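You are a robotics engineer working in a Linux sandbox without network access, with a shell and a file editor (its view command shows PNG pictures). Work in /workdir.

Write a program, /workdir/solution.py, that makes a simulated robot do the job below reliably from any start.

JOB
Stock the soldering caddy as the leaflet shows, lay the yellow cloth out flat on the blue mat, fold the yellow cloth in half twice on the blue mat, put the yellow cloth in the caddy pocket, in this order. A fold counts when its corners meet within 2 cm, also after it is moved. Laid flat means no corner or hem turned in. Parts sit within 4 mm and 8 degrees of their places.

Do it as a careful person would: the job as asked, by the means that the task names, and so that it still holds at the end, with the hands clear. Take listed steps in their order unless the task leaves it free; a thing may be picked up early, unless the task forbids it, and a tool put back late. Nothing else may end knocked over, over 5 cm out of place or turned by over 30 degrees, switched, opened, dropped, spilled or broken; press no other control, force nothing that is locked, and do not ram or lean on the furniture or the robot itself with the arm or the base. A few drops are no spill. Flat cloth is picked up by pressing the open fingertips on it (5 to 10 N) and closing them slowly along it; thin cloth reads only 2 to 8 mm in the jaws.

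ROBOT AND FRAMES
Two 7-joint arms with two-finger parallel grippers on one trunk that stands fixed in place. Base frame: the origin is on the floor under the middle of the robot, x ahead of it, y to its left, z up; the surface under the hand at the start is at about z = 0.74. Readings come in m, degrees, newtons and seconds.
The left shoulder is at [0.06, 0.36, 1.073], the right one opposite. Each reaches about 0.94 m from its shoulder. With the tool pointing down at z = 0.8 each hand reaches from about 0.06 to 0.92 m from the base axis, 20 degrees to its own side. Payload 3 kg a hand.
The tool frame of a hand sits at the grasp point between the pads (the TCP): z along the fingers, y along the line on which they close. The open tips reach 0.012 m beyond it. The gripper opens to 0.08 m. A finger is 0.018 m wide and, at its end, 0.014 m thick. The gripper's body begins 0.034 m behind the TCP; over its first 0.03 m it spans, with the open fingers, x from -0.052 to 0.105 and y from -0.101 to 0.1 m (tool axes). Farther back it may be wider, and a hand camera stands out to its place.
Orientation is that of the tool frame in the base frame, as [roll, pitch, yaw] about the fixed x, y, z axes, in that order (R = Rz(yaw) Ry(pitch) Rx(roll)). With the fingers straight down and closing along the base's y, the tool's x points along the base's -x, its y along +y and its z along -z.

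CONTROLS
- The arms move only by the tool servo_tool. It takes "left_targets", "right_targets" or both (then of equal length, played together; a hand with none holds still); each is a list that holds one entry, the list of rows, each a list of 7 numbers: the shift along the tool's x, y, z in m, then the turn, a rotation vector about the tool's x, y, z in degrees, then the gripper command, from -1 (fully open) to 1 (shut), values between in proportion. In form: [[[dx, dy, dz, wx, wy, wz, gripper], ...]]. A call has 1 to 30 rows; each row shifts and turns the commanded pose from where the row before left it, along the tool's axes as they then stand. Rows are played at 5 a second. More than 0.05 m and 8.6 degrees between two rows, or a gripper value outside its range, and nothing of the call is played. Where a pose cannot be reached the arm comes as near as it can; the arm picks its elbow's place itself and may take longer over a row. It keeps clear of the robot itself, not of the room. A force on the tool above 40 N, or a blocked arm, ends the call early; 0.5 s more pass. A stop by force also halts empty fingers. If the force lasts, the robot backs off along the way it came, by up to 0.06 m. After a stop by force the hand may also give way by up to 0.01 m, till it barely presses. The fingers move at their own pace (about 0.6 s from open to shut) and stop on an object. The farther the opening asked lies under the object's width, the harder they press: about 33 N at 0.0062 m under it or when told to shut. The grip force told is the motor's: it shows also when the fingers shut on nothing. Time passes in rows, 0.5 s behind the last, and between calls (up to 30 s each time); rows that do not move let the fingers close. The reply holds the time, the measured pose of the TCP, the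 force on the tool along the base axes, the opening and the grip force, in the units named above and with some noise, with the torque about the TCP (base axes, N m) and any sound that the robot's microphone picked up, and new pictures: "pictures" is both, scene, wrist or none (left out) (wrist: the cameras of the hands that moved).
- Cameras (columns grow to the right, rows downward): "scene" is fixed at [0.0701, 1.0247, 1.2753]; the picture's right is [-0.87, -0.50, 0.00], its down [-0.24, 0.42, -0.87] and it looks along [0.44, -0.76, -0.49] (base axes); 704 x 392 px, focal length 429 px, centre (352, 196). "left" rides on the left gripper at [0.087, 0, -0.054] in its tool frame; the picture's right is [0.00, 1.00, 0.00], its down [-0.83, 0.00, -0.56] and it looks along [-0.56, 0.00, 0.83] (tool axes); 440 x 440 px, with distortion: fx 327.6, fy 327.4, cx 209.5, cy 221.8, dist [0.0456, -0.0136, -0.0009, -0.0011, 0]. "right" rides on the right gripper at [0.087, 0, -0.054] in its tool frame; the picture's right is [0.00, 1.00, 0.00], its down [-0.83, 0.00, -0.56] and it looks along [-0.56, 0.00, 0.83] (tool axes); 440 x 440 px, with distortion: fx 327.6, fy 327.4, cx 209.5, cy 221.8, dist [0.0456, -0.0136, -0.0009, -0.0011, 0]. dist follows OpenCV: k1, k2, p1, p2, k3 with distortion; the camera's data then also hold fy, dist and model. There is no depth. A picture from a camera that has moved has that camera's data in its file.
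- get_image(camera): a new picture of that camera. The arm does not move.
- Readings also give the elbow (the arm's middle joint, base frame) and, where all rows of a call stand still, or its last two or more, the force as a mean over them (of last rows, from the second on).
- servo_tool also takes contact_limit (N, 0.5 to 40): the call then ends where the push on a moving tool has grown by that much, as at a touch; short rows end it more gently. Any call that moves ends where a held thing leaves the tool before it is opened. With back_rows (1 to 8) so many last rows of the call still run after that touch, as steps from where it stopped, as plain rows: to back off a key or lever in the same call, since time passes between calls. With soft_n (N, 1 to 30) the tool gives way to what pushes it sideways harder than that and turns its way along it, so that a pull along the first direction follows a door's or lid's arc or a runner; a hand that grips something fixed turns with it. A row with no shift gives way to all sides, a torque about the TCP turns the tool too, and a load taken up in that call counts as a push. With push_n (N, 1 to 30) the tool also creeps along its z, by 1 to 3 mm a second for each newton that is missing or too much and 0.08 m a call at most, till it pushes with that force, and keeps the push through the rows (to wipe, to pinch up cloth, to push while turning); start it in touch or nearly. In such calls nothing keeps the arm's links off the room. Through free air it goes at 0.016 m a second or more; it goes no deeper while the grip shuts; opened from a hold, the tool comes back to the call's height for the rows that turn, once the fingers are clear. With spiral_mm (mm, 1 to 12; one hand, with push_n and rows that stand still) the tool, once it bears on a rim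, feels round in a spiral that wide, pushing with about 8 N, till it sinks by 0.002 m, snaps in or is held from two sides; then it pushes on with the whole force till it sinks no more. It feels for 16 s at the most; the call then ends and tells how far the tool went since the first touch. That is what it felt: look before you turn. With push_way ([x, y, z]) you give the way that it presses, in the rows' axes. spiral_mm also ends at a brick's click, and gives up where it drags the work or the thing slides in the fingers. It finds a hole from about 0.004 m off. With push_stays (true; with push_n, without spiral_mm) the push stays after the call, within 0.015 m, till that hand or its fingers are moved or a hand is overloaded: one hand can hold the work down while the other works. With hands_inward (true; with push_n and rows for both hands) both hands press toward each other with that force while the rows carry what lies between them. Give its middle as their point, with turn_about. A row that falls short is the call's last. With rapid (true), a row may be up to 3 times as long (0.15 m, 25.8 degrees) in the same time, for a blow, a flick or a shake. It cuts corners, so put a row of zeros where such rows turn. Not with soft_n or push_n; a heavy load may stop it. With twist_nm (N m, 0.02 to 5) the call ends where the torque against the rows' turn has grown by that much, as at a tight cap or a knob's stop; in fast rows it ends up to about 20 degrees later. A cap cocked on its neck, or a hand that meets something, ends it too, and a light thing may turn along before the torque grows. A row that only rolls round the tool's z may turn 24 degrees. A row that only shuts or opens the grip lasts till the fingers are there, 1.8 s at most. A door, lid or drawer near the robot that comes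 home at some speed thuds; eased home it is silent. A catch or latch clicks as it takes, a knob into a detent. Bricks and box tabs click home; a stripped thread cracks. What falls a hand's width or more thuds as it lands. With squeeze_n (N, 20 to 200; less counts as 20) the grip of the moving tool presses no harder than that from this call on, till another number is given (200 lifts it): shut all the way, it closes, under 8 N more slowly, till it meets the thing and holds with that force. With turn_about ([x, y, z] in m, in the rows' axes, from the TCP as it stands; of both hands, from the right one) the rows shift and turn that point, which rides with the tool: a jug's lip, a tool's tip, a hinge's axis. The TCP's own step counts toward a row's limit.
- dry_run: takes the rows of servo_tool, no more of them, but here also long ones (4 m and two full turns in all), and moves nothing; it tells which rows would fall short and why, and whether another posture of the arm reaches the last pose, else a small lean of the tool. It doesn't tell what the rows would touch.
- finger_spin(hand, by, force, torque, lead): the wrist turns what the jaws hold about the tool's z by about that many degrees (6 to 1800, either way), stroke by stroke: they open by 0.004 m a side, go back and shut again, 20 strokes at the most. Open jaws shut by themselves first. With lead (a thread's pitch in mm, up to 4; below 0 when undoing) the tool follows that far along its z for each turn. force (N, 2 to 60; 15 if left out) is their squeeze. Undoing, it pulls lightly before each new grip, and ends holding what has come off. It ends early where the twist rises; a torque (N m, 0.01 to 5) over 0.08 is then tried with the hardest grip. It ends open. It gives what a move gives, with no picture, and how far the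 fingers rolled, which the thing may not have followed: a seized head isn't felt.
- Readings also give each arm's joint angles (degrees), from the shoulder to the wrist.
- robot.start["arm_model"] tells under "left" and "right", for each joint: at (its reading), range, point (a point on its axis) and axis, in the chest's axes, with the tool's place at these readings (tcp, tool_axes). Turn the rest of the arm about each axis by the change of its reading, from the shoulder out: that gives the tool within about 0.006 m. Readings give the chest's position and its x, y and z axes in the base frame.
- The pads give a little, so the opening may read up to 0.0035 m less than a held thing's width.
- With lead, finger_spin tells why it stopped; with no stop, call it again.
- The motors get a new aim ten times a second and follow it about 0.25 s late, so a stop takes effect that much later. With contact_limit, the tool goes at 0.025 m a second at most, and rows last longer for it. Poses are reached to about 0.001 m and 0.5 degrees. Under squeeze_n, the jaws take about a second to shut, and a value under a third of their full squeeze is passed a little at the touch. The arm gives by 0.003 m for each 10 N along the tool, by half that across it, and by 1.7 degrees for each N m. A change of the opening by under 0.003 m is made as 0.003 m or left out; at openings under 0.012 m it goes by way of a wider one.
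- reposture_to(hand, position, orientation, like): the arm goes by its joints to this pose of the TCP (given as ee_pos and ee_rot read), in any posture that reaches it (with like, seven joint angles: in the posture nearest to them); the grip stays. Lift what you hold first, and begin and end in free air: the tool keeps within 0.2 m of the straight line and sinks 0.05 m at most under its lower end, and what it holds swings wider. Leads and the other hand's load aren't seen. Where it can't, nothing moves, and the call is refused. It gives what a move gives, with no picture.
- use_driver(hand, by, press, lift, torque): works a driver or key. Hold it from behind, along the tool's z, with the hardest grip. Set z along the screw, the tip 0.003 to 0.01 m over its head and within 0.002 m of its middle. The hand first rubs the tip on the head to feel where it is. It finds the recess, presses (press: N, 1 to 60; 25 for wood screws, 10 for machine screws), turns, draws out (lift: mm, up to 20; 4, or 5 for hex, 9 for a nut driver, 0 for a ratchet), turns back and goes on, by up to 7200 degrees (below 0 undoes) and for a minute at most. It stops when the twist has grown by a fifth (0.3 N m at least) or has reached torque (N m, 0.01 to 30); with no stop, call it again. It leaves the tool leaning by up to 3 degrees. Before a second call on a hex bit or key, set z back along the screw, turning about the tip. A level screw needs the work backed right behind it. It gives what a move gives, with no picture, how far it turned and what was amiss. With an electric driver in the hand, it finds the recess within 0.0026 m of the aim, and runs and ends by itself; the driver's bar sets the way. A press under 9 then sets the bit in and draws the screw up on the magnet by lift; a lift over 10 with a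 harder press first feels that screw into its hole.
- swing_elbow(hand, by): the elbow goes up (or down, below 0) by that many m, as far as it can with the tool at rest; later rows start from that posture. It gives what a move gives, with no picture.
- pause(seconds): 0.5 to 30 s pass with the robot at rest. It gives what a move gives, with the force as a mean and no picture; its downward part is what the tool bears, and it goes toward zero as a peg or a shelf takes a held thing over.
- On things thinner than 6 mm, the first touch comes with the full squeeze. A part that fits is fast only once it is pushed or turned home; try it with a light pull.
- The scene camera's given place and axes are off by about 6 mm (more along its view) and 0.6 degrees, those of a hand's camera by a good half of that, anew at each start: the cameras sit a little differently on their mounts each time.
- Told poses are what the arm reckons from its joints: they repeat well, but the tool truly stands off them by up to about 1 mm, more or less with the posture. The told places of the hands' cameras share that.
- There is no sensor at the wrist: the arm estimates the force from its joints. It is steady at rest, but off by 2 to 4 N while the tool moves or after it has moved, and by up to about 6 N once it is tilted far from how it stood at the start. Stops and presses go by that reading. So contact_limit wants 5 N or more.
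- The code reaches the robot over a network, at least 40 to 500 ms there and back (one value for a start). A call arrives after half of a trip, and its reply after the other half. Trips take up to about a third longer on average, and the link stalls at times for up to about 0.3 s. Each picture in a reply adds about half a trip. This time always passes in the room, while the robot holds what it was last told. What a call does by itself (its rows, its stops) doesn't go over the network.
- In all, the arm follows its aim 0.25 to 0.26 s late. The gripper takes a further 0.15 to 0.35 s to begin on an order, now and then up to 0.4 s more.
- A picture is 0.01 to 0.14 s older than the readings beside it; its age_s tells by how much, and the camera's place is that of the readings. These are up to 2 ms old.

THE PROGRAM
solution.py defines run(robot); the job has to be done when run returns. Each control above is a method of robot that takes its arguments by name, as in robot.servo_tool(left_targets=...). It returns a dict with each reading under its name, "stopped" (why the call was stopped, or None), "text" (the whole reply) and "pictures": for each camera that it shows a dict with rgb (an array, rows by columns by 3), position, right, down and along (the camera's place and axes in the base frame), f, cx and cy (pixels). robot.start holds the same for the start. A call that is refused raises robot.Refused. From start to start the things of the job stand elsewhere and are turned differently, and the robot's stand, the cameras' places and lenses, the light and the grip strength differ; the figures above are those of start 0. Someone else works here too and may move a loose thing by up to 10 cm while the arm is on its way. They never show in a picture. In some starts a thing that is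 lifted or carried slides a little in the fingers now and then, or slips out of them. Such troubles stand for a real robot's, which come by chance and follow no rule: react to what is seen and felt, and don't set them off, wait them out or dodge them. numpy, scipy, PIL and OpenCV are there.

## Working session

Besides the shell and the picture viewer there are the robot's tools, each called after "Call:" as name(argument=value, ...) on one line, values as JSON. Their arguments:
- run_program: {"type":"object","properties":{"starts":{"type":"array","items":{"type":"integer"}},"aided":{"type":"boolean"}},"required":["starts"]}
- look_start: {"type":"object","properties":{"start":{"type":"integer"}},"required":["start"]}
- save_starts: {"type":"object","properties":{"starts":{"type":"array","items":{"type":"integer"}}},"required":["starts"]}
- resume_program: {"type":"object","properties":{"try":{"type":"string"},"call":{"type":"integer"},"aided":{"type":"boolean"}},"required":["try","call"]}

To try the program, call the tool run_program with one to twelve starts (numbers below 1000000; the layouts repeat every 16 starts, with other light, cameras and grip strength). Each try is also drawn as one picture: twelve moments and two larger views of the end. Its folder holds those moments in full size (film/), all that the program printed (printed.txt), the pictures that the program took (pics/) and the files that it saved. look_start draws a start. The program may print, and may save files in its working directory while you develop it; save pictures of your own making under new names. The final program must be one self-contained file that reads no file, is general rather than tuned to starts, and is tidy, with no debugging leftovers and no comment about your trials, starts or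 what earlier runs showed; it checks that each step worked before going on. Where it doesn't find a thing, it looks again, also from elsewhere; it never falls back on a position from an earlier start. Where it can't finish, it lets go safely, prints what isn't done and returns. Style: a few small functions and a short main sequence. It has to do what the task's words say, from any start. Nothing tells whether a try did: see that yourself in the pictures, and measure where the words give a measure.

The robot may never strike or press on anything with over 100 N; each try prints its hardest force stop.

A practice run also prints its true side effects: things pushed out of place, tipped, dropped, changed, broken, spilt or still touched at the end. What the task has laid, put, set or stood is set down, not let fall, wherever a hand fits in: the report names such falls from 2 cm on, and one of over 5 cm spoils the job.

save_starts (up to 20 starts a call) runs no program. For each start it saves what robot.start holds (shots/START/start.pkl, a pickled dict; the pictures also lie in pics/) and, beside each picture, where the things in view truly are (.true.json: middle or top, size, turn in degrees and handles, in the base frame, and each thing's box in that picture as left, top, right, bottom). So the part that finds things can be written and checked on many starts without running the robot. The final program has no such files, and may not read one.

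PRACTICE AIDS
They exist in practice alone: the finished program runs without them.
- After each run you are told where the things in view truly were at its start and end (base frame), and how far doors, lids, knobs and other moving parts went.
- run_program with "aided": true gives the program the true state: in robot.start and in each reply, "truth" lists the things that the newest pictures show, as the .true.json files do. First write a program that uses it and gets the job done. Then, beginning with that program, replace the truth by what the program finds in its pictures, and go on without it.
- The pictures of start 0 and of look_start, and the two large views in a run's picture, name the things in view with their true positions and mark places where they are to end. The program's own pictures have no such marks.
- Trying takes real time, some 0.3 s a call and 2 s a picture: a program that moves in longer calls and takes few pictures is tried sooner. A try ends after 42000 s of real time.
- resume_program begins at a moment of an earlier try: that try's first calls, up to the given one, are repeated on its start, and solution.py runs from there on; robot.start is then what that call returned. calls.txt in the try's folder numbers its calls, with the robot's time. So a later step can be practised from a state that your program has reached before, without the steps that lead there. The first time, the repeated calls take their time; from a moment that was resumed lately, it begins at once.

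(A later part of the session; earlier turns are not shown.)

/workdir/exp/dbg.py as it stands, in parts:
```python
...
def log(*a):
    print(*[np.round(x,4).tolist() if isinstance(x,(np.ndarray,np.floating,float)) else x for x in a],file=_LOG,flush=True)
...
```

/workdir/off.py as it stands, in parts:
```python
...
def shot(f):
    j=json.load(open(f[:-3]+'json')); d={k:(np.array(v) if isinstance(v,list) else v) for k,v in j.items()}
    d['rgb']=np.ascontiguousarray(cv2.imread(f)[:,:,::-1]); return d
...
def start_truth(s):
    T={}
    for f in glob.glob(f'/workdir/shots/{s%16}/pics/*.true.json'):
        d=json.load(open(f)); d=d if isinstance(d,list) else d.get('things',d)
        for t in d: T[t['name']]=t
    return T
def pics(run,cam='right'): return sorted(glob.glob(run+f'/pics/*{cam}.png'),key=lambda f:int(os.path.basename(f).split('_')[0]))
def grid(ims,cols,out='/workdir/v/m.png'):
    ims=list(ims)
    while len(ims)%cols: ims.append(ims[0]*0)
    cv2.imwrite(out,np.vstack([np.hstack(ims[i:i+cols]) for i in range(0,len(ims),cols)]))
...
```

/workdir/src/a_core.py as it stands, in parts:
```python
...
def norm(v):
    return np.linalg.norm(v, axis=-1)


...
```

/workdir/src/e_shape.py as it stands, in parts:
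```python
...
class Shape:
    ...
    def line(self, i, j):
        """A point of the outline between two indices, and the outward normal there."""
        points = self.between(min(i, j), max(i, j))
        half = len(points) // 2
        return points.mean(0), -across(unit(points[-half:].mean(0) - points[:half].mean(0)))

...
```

```bash
cd /workdir && cat > lg.sh <<'EOF'
#!/bin/bash
# lg.sh RUN START : compact log
grep -v -E 'survey|  top |^   seated|^  seated|unwind|STOP .*changed by as much' runs/$1_start$2/log.txt | sed -E 's/ w \(np.*//; s/ real [0-9]+//; s/ true tilt/ tt/; s/ gone \[\]//; s/, /,/g' | cut -c1-${3:-150}
EOF
chmod +x lg.sh; ./lg.sh 026 419 | sed -n 17,34p; echo; ./lg.sh 026 428 | sed -n 3,12p;  ./lg.sh 026 428 | tail -8; echo; ./lg.sh 026 431 | sed -n 16,30p; grep -h "in hand" -A1 runs/026*/log.txt | grep -v '^--' | paste - - | sed -E 's/ w 0.*\t//; s/ at \[[^]]*\]//' | cut -c1-140
```

```text
  hole [-0.4,0.1,0.0]
  down 0.0017 t 94.7 | l [0.5629,0.2365,0.8192] F [0.9,-0.4,0.3] w 0.0384
== flux bottle t 97.9
   flux bottle again 0.85 moved [-0.1  0.1  0. ] at [0.677,0.287,0.754] tilt 90 err [1.0,-0.1,-0.0] tt 90
  plan flux bottle 3.14 87 150 pick [0.682,0.287,0.767,-12.87,30.632,-185.397] 0.0144 put [0.483,0.633,0.785,-59.756,5.404,84.832] 0.0572
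  STOP 107.6 stopped in row 16 (left hand): the arm was blocked; the commanded pose is now the measured one
== flux bottle t 121.6
   flux bottle again 0.87 moved [ 0.2  0.1 -0. ] at [0.677,0.287,0.754] tilt 90 err [1.4,-0.1,-0.0] tt 90
  plan flux bottle 3.14 87 139 pick [0.682,0.287,0.767,-12.835,30.647,-185.463] 0.0144 put [0.458,0.611,0.785,-56.743,-19.499,108.964] 0.1075
  STOP 138.8 stopped in row 26 (left hand): the arm was blocked (hand on something outside); the commanded pose is now the measured one
== flux bottle t 151.2
   flux bottle again 0.83 moved [0.1 0.3 0. ] at [0.678,0.287,0.754] tilt 90 err [1.8,0.0,-0.0] tt 90
  plan flux bottle 3.14 86 157 pick [0.682,0.287,0.767,-12.842,30.644,-185.449] 0.0140 put [0.481,0.607,0.785,50.163,-32.92,-123.275] 0.0551
  STOP 170.5 stopped in row 28 (left hand): the arm was blocked (hand on something outside); the commanded pose is now the measured one
== flux bottle t 184.7
   flux bottle again 0.85 moved [-0.   0.3  0. ] at [0.677,0.287,0.754] tilt 90 err [1.5,-0.1,-0.0] tt 90
  plan flux bottle 3.15 87 141 pick [0.682,0.287,0.767,-12.767,30.675,-185.589] 0.0144 put [0.479,0.632,0.785,-58.519,-13.25,102.758] 0.0772
  STOP 203.7 stopped in row 27 (left hand): the arm was blocked (hand on something outside); the commanded pose is now the measured one

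== flux bottle t 30.4
   flux bottle again 0.84 moved [-0.4  0.1  0.2] at [0.674,0.236,0.761] tilt 81 err [0.4,-0.4,0.8] tt 81
  plan flux bottle 4.96 50 204 pick [0.674,0.236,0.761,0.03,-9.022,0.189] 0.0256 put [0.484,0.62,0.754,0.0,0.0,0.189] 0.0948
   flux bottle again 0.70 moved [ 0.2  0.1 -0. ] at [0.675,0.236,0.761] tilt 81 err [0.6,-0.3,0.8] tt 81
== swab box t 54.8
   swab box again 0.92 moved [ 0. -0.  0.] at [0.357,0.486,0.752] tilt 90 err [-0.1,-0.8,0.0] tt 90
  plan swab box 4.13 76 209 pick [0.364,0.514,0.759,-43.768,10.458,76.561] 0.0413 put [0.481,0.614,0.807,38.971,-22.5,60.0] 0.0224
   swab box again 0.96 moved [-0.1  0.4  0. ] at [0.357,0.487,0.752] tilt 90 err [-0.3,-0.4,0.0] tt 90
  gripped 0.0420 t 75.1 | l [0.3633,0.5148,0.7593] F [1.4,1.1,0.5] w 0.0411
  in hand 0.34 foot [0.9,1.6,-0.2] turn [0.1,-0.6,-0.1] w 0.0411
   flux bottle again 0.79 moved [ 0.2  0.1 -0.1] at [0.675,0.236,0.761] tilt 80 err [0.7,-0.4,0.6] tt 81
  plan flux bottle 4.76 32 160 pick [0.675,0.236,0.761,0.084,-9.566,-179.499] 0.0220 put [0.504,0.62,0.754,0.0,0.0,-119.499] 0.0760
   flux bottle again 0.82 moved [-0.2  0.   0.4] at [0.674,0.236,0.761] tilt 81 err [0.5,-0.4,1.1] tt 81
== flux bottle t 499.1
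   flux bottle again 0.74 moved [ 0.3  0.1 -0.8] at [0.675,0.236,0.76] tilt 80 err [0.7,-0.3,0.3] tt 81
  plan flux bottle 4.72 32 160 pick [0.679,0.236,0.761,0.099,-9.897,-179.427] 0.0202 put [0.506,0.624,0.754,0.0,-0.0,-119.427] 0.0740
   flux bottle again 0.85 moved [-0.3 -0.2  0.7] at [0.674,0.236,0.761] tilt 81 err [0.5,-0.5,1.0] tt 81
END t 509.3 | l [0.6793,0.2352,0.9357] F [1.3,2.4,-0.3] w 0.0801 | r [0.4494,-0.4195,1.0497] F [0.4,-1.8,2.3] w 0.0801

   swab box held at [0.434,0.623,0.827] tilt 0 err [-0.7,0.9,0.7] tt 1
  down 0.0034 t 103.0 | l [0.4297,0.6137,0.8086] F [0.9,2.4,-0.3] w 0.0412
== swab box t 106.3
  plan swab box 5.03 148 200 pick [0.434,0.621,0.807,0.0,-0.0,-120.0] 0.1172 put [0.512,0.175,0.821,0.0,-0.0,-179.953] 0.0788
   swab box again 0.87 moved [-1.1 -1.3  0. ] at [0.433,0.62,0.778] tilt 0 err [-1.3,-0.2,0.0] tt 0
  gripped 0.0420 t 122.3 | l [0.4326,0.6198,0.807] F [-0.2,2.1,-0.6] w 0.0412
  in hand 0.28 foot [-3.1,-0.2,0.5] turn [-0.1,-1.2,-0.0] w 0.0412
   swab box held at [0.509,0.175,0.841] tilt 1 err [-2.9,1.0,0.5] tt 1
  hole [-0.3,-0.1,0.0]
  down 0.0195 t 131.8 | l [0.5137,0.1741,0.838] F [0.2,0.6,0.5] w 0.0412
  STOP 136.2 stopped in row 5 (left hand): it sank and bears again,or is held from two sides; the commanded pose is now the measured one
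  spiral 0.0019 0.0]
the left tool went since the first touch: [0.0003,0.0015,-0.0174]
chest position: [0.0001,-0.0,1.0729]
chest axes: [[1.0,0.0,0.0],[0.0,1.0,0.0],[0.0,0.0,1.0]]
  in hand 0.33 foot [1.0, -1.0, 0.0] turn [0.2, 0.2, -0.0]   swab box held tilt 0 err [0.8, 0.0, 0.7] true tilt 1
  in hand 0.01 foot [-0.1, -1.8, 0.2] turn [0.0, -1.4, 0.0]   cleaner bottle held tilt 0 err [-0.2, -0.8, -0.3] true tilt 0
  in hand 0.25 foot [-1.6, -1.0, -0.6] turn [-0.4, 0.3, -0.0]   flux bottle held tilt 0 err [1.4, 0.0, 1.0] true tilt 1
  in hand 0.32 foot [2.1, -0.4, -2.1] turn [0.1, 0.3, -0.0]   swab box held tilt 0 err [2.2, 0.2, -1.7] true tilt 0
  in hand 0.03 foot [5.9, 8.5, 2.2] turn [-0.2, 7.6, 0.1]   cleaner bottle held tilt 0 err [0.3, 0.4, -0.5] true tilt 1
  in hand 0.48 foot [1.0, 3.0, -2.6] turn [-0.1, -0.6, 0.2]   swab box held tilt 1 err [0.3, 2.1, -1.0] true tilt 0
  in hand 0.31 foot [2.0, 0.2, -0.1] turn [0.3, -0.1, 0.0]   swab box held tilt 0 err [-0.3, -0.2, -0.2] true tilt 1
  in hand 0.08 foot [-0.4, -0.8, -1.5] turn [0.0, 2.3, -0.2]   cleaner bottle held tilt 0 err [-0.7, -0.1, 0.8] true tilt 1
  in hand 0.02 foot [1.0, 1.4, 1.1] turn [-0.0, 1.1, -0.0]   cleaner bottle held tilt 0 err [0.0, 1.2, -0.9] true tilt 0
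  in hand 0.25 foot [-2.0, 0.6, -0.1] turn [0.2, 2.5, -0.0]   flux bottle held tilt 2 err [-0.0, 1.1, 0.5] true tilt 1
  in hand 0.61 foot [1.2, 0.5, -1.4] turn [0.1, 1.2, -0.3]   solder tube held tilt 0 err [-0.6, 1.0, 1.5] true tilt 1
  in hand 0.46 foot [1.8, -1.1, -2.0] turn [-0.2, 1.3, 0.0]   solder tube held tilt 1 err [2.2, -0.9, -2.5] true tilt 0
  in hand 0.21 foot [0.3, 0.7, -1.1] turn [0.2, -0.5, 0.2]   mask bottle held tilt 0 err [-0.0, 0.5, 1.0] true tilt 0
  in hand 0.22 foot [-0.4, 0.4, -2.1] turn [0.0, -0.3, 0.0]   braid box held tilt 0 err [0.0, 0.6, -0.8] true tilt 1
  in hand 0.00 foot [0.0, 0.0, 0.0] turn [0.0, 0.0, 0.0]   braid box held tilt 0 err [1.2, 0.5, -0.5] true tilt 0
  in hand 0.19 foot [-0.1, 0.4, -0.8] turn [0.5, 1.8, 0.0]   mask bottle held tilt 0 err [0.1, 0.4, -0.6] true tilt 1
  in hand 0.37 foot [0.5, 0.3, -3.0] turn [-0.0, 2.5, 0.0]   tinner pot held tilt 3 err [0.9, -0.9, -1.0] true tilt 3
  in hand 0.33 foot [1.0, 0.5, -1.2] turn [0.1, -0.3, -0.0]   tinner pot held tilt 0 err [0.5, -0.8, -0.6] true tilt 0
  in hand 0.24 foot [1.9, 0.3, -1.8] turn [0.2, -0.1, 0.0]   swab box held tilt 0 err [-0.2, -0.2, 0.0] true tilt 0
  in hand 0.03 foot [2.0, 3.9, 1.7] turn [-0.1, 3.0, 0.0]   cleaner bottle held tilt 0 err [-0.6, -0.9, -0.6] true tilt 0
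  in hand 0.25 foot [-0.0, -0.2, 0.4] turn [-0.6, 0.0, 0.0]   flux bottle held tilt 0 err [-0.7, -0.1, 0.0] true tilt 1
  in hand 0.50 foot [2.2, -0.4, -0.9] turn [-0.0, 0.3, 0.0]   solder tube held tilt 0 err [1.1, 0.2, -1.0] true tilt 0
  in hand 0.43 foot [0.8, 0.1, -2.9] turn [-0.0, 0.6, 0.1]   braid box held tilt 90 err [0.6, -0.7, -2.8] true tilt 90
  in hand 0.54 foot [1.4, 0.1, -1.2] turn [0.2, -0.3, -0.6]   braid box held tilt 0 err [-0.5, 0.2, 0.6] true tilt 1
  in hand 0.00 foot [0.0, 0.0, 0.0] turn [0.0, 0.0, 0.0]   braid box held tilt 0 err [-0.8, -0.1, -0.7] true tilt 0
  in hand 0.45 foot [-2.3, -2.7, -2.2] turn [0.1, 0.3, -0.8]   mask bottle held tilt 89 err [0.7, -0.3, -1.9] true tilt 90
  in hand 0.33 foot [2.2, 0.8, -2.1] turn [0.2, -1.1, -0.6]   mask bottle held tilt 1 err [1.3, 0.6, 0.4] true tilt 1
  in hand 0.21 foot [1.4, 0.4, -0.5] turn [0.7, 0.5, -0.0]   mask bottle held tilt 0 err [-0.6, -0.3, 0.0] true tilt 1
  in hand 0.30 foot [0.7, 0.4, -0.9] turn [0.1, -1.1, -0.0]   tinner pot held tilt 0 err [0.4, -0.6, -0.2] true tilt 0
  in hand 0.14 foot [1.0, 0.6, -1.3] turn [0.0, 0.7, 0.0]   paste jar held tilt 0 err [-0.4, 0.2, 0.2] true tilt 0
  in hand 0.34 foot [0.9, 1.6, -0.2] turn [0.1, -0.6, -0.1]   swab box held tilt 0 err [-0.0, -0.3, 0.1] true tilt 1
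  in hand 0.27 foot [0.4, 0.6, 0.2] turn [-0.2, -0.6, 0.0]   swab box held tilt 0 err [0.6, -0.4, 0.0] true tilt 1
  in hand 0.01 foot [0.1, 0.4, -0.0] turn [-0.0, 0.5, -0.0]   cleaner bottle held tilt 0 err [-0.2, -0.2, -0.6] true tilt 1
  in hand 0.20 foot [0.8, -0.1, -2.8] turn [0.0, 0.2, -0.1]   swab box held tilt 90 err [-0.3, -0.6, -0.0] true tilt 90
  in hand 0.42 foot [1.4, 1.4, -1.2] turn [0.1, 0.2, -0.4]   swab box held tilt 0 err [-0.7, 0.9, 0.7] true tilt 1
  in hand 0.28 foot [-3.1, -0.2, 0.5] turn [-0.1, -1.2, -0.0]   swab box held tilt 1 err [-2.9, 1.0, 0.5] true tilt 1
```

```bash
cd /workdir && ls runs/026_start419/film | head -20; sed -n 58,75p runs/026_start419/calls.txt | cut -c1-200; python3 - <<'EOF'
import cv2,numpy as np
ims=[cv2.resize(cv2.imread(f'shots/{s}/pics/000_scene.png'),None,fx=.7,fy=.7,interpolation=cv2.INTER_AREA) for s in range(16)]
cv2.imwrite('v/m.png',np.vstack([np.hstack(ims[i:i+4]) for i in range(0,16,4)]))
EOF
```

```text
00_0s.png
01_48s.png
02_95s.png
03_139s.png
04_206s.png
05_293s.png
06_458s.png
07_659s.png
08_822s.png
09_972s.png
10_1200s.png
11_1338s.png
58 122.0 s get_image
59 131.2 s servo_tool
60 131.4 s get_image
61 133.0 s dry_run
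62 138.8 s servo_tool
63 140.8 s reposture_to
64 141.8 s servo_tool
65 144.1 s servo_tool
66 144.3 s get_image
67 147.9 s servo_tool
68 148.1 s get_image
69 151.2 s servo_tool
70 151.4 s get_image
71 161.6 s servo_tool
72 161.7 s get_image
73 163.5 s dry_run
74 170.5 s servo_tool
75 172.5 s reposture_to
```

View /workdir/v/m.png

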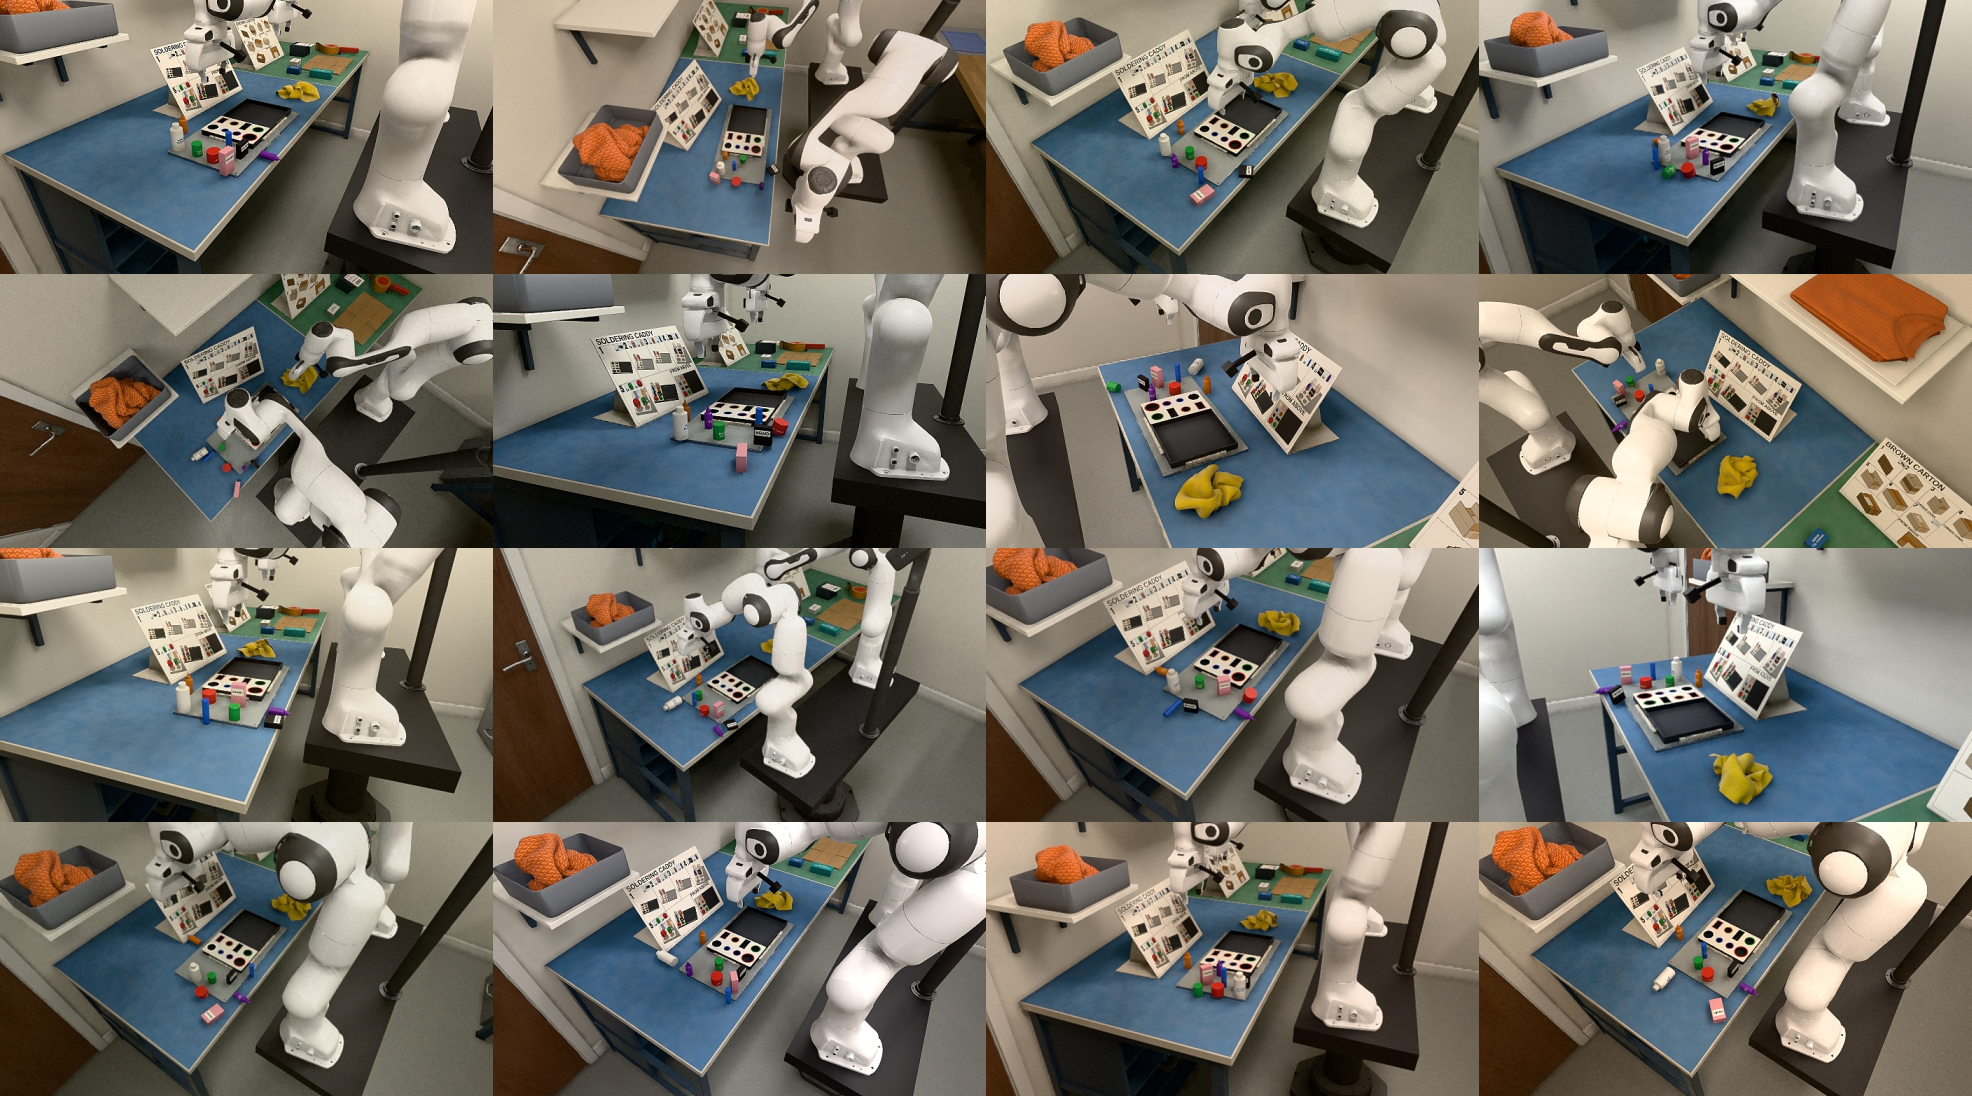

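```bash
cd /workdir && python3 - <<'EOF'
import cv2,numpy as np
ims=[]
for s in (3,8,1,7):
    im=cv2.imread(f'shots/{s}/pics/000_scene.png')
    for x in range(0,704,50): cv2.line(im,(x,0),(x,6),(0,0,255),1); cv2.putText(im,str(x),(x+1,16),0,.35,(0,0,255),1)
    for y in range(50,392,50): cv2.line(im,(0,y),(6,y),(0,0,255),1); cv2.putText(im,str(y),(8,y+4),0,.35,(0,0,255),1)
    ims.append(im)
cv2.imwrite('v/m.png',np.vstack([np.hstack(ims[:2]),np.hstack(ims[2:])]))
EOF
```

```text
(no output)
```

View /workdir/v/m.png

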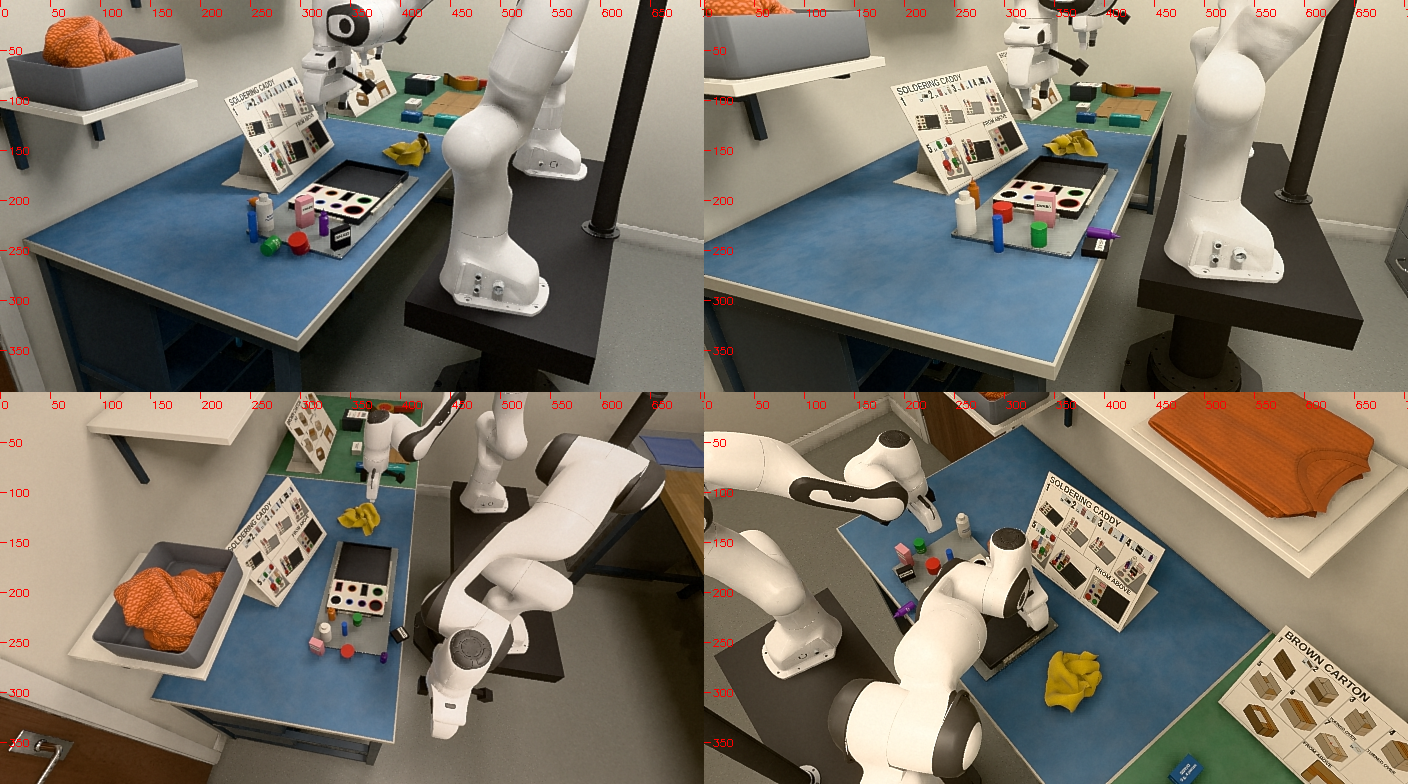

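```bash
cd /workdir && python3 - <<'EOF'
from off import *
np.set_printoptions(precision=3,suppress=True)
def tri(obs):
    A=np.zeros((3,3)); b=np.zeros(3); L=[]
    for s,(u,v) in obs:
        sh=shot(f'shots/{s}/pics/000_scene.png'); o=sh['position']-np.r_[start_truth(s)['caddy board']['centre'][:2],0]
        d=sh['along']+sh['right']*(u-sh['cx'])/sh['f']+sh['down']*(v-sh['cy'])/sh['f']; d/=np.linalg.norm(d)
        P=np.eye(3)-np.outer(d,d); A+=P; b+=P@o; L.append((P,o))
    x=np.linalg.solve(A,b); return x,[round(float(np.linalg.norm(P@(x-o))),3) for P,o in L]
print('left shelf front-left top',tri([(3,(85,112)),(8,(34,85)),(1,(202,278))]))
print('left shelf front-right top',tri([(3,(196,81)),(8,(181,57)),(1,(250,168))]))
print('right shelf front-left',tri([(1,(232,48)),(4,(0,0))][:1]+[(7,(330,0))]))
print('bin front-left top',tri([(3,(88,70)),(8,(30,22)),(1,(202,262))]))
EOF
grep -n "blocked" -B1 runs/026_start419/log.txt | head -3 | cut -c1-200; python3 - <<'EOF'
import cv2,numpy as np
ims=[cv2.imread(f'/workdir/runs/026_start419/film/{n}.png') for n in ('03_139s','04_206s')]
cv2.imwrite('/workdir/v/m.png',np.hstack(ims))
EOF
```

```text
left shelf front-left top (array([0.285, 0.508, 1.097]), [0.005, 0.008, 0.006])
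left shelf front-right top (array([0.298, 0.176, 1.09 ]), [0.006, 0.004, 0.01])
right shelf front-left (array([0.298, 0.03 , 1.363]), [0.016, 0.016])
bin front-left top (array([0.258, 0.502, 1.18 ]), [0.005, 0.012, 0.01])
34-  plan flux bottle 3.14 87 150 pick [0.682, 0.287, 0.767, -12.87, 30.632, -185.397] 0.0144 put [0.483, 0.633, 0.785, -59.756, 5.404, 84.832] 0.0572 w (np.float64(0.028), np.float64(0.04))
35:  STOP 107.6 stopped in row 16 (left hand): the arm was blocked; the commanded pose is now the measured one
--
```

View /workdir/v/m.png

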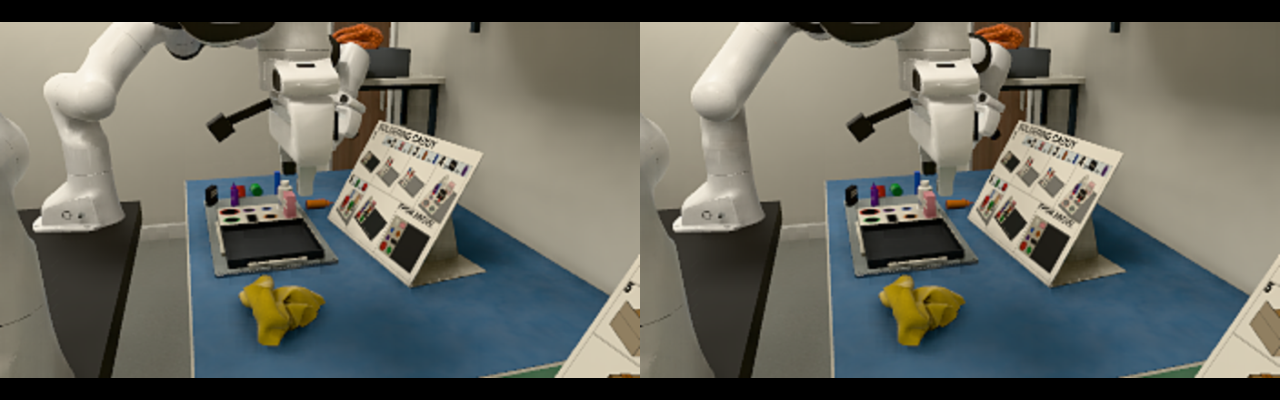

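```bash
cd /workdir; grep -E "survey" runs/026_start424/log.txt | head -14 | cut -c1-140; grep -h survey runs/026*/log.txt | awk '{for(i=1;i<=NF;i++) if($i=="survey") print $1,$(i+1)}' | sort | awk '{n[$1]++; if(!($1 in m)) m[$1]=$2; if($2<0.5) c[$1]++} END{for(k in n) print k,n[k],m[k],c[k]}'; grep -h "again" runs/026*/log.txt | grep -v "gone \[\]" | cut -c1-150 | head; grep -h "again" runs/026*/log.txt | awk '{print $4,$1}' | sort | head -8
```

```text
   swab box survey 0.64 at [0.391, 0.367, 0.788] tilt 0 err [-0.3, -0.1, 0.0] true tilt 0
   cleaner bottle survey 0.68 at [0.538, 0.45, 0.796] tilt 0 err [-0.7, -0.2, 0.0] true tilt 0
   flux bottle survey 0.76 at [0.588, 0.323, 0.78] tilt 0 err [-0.7, -0.1, 0.5] true tilt 0
   solder tube survey 0.76 at [0.449, 0.485, 0.779] tilt 0 err [-0.3, -0.1, 0.0] true tilt 0
   mask bottle survey 0.69 at [0.254, 0.371, 0.752] tilt 90 err [-1.5, -0.2, -0.0] true tilt 90
   tinner pot survey 0.75 at [0.49, 0.373, 0.768] tilt 0 err [-0.3, -0.2, 0.5] true tilt 0
   paste jar survey 0.84 at [0.375, 0.45, 0.772] tilt 0 err [-0.0, -0.2, 0.0] true tilt 0
   braid box survey 0.35 at [0.259, 0.425, 0.749] tilt 90 err [-2.7, -1.0, 0.0] true tilt 90
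   mask bottle survey 0.67 at [0.254, 0.371, 0.752] tilt 90 err [-2.0, -0.2, -0.0] true tilt 90
   tinner pot survey 0.76 at [0.49, 0.373, 0.768] tilt 0 err [-0.4, -0.3, 0.5] true tilt 0
   paste jar survey 0.85 at [0.375, 0.45, 0.772] tilt 0 err [-0.2, -0.3, 0.0] true tilt 0
   mask bottle survey 0.73 at [0.512, 0.57, 0.776] tilt 0 err [-0.1, -0.4, 0.0] true tilt 0
   tinner pot survey 0.78 at [0.49, 0.372, 0.768] tilt 0 err [-0.4, -0.7, 0.5] true tilt 0
   paste jar survey 0.84 at [0.375, 0.45, 0.772] tilt 0 err [-0.2, -0.2, 0.0] true tilt 0
paste 57 0.65 
mask 57 0.66 
flux 55 0.61 
braid 55 0.35 5
tinner 57 0.68 
solder 55 0.65 
cleaner 17 0.58 
swab 6 0.54 
  STOP 136.2 stopped in row 5 (left hand): it sank and bears again, or is held from two sides; the commanded pose is now the measured one
stopped in row 5 (left hand): it sank and bears again, or is held from two sides; the commanded pose is now the measured one t 136.2 real 378 | l [0.5
0.14 cleaner
0.14 cleaner
0.14 cleaner
0.14 cleaner
0.14 cleaner
0.14 cleaner
0.14 cleaner
0.14 cleaner
```

```bash
cd /workdir && grep -n "cleaner" runs/026_start431/log.txt | head -12 | cut -c1-190; grep -n get_image runs/026_start431/calls.txt | sed -n 11,22p | tr '\n' ';'; python3 - <<'EOF'
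from off import *
fs=pics('runs/026_start431','left'); print([os.path.basename(f)[:3] for f in fs[:24]])
grid([cv2.imread(f)[::-1,::-1] for f in fs[8:20]],4)
EOF
```

```text
6:   cleaner bottle survey 0.63 at [0.526, 0.49, 0.762] tilt 91 err [-2.0, 0.5, 2.0] true tilt 90
56:== cleaner bottle t 139.6 real 387
57:   cleaner bottle again 0.35 moved [-0.2 -0.2  0. ] gone [] at [0.526, 0.49, 0.762] tilt 91 err [-2.2, 0.2, 2.0] true tilt 90
58:  plan cleaner bottle 4.22 233 211 pick [0.525, 0.51, 0.762, -55.985, -2.199, 92.249] 0.0455 put [0.534, 0.521, 0.806, 24.468, -25.027, 44.353] 0.0272 w (np.float64(0.04), np.float64(0.05
60:   cleaner bottle again 0.40 moved [ 0.1  0.6 -0.2] gone [] at [0.526, 0.491, 0.762] tilt 92 err [-2.1, 0.8, 1.8] true tilt 90
61:== cleaner bottle t 153.5 real 422
62:   cleaner bottle again 0.60 moved [ 1.   0.  -1.9] gone [] at [0.527, 0.491, 0.76] tilt 90 err [-1.1, 0.8, -0.0] true tilt 90
63:  plan cleaner bottle 4.25 238 204 pick [0.526, 0.51, 0.76, -29.971, -1.32, -87.478] 0.0640 put [0.534, 0.521, 0.806, 59.588, -7.021, -96.72] 0.0472 w (np.float64(0.04), np.float64(0.0520
65:   cleaner bottle again 0.14 moved [ 0.  -0.1  0. ] gone [] at [0.527, 0.491, 0.76] tilt 90 err [-1.1, 0.7, -0.0] true tilt 90
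69:   cleaner bottle survey 0.60 at [0.526, 0.491, 0.763] tilt 92 err [-2.3, 0.6, 2.8] true tilt 90
77:== cleaner bottle t 181.7 real 508
78:   cleaner bottle again 0.53 moved [ 0.9  0.4 -2.4] gone [] at [0.527, 0.491, 0.76] tilt 91 err [-1.5, 1.0, 0.3] true tilt 90
41:41 86.6 s get_image;49:49 100.4 s get_image;56:56 115.7 s get_image;64:64 129.2 s get_image;71:71 143.7 s get_image;75:75 153.6 s get_image;77:77 158.7 s get_image;81:81 164.8 s get_image;85:85 171.3 s get_image;87:87 175.8 s get_image;90:90 181.8 s get_image;92:92 195.4 s get_image;['000', '004', '007', '009', '012', '015', '018', '022', '026', '031', '041', '051', '061', '070', '080', '089', '094', '096', '101', '106', '108', '112', '115', '119']
```

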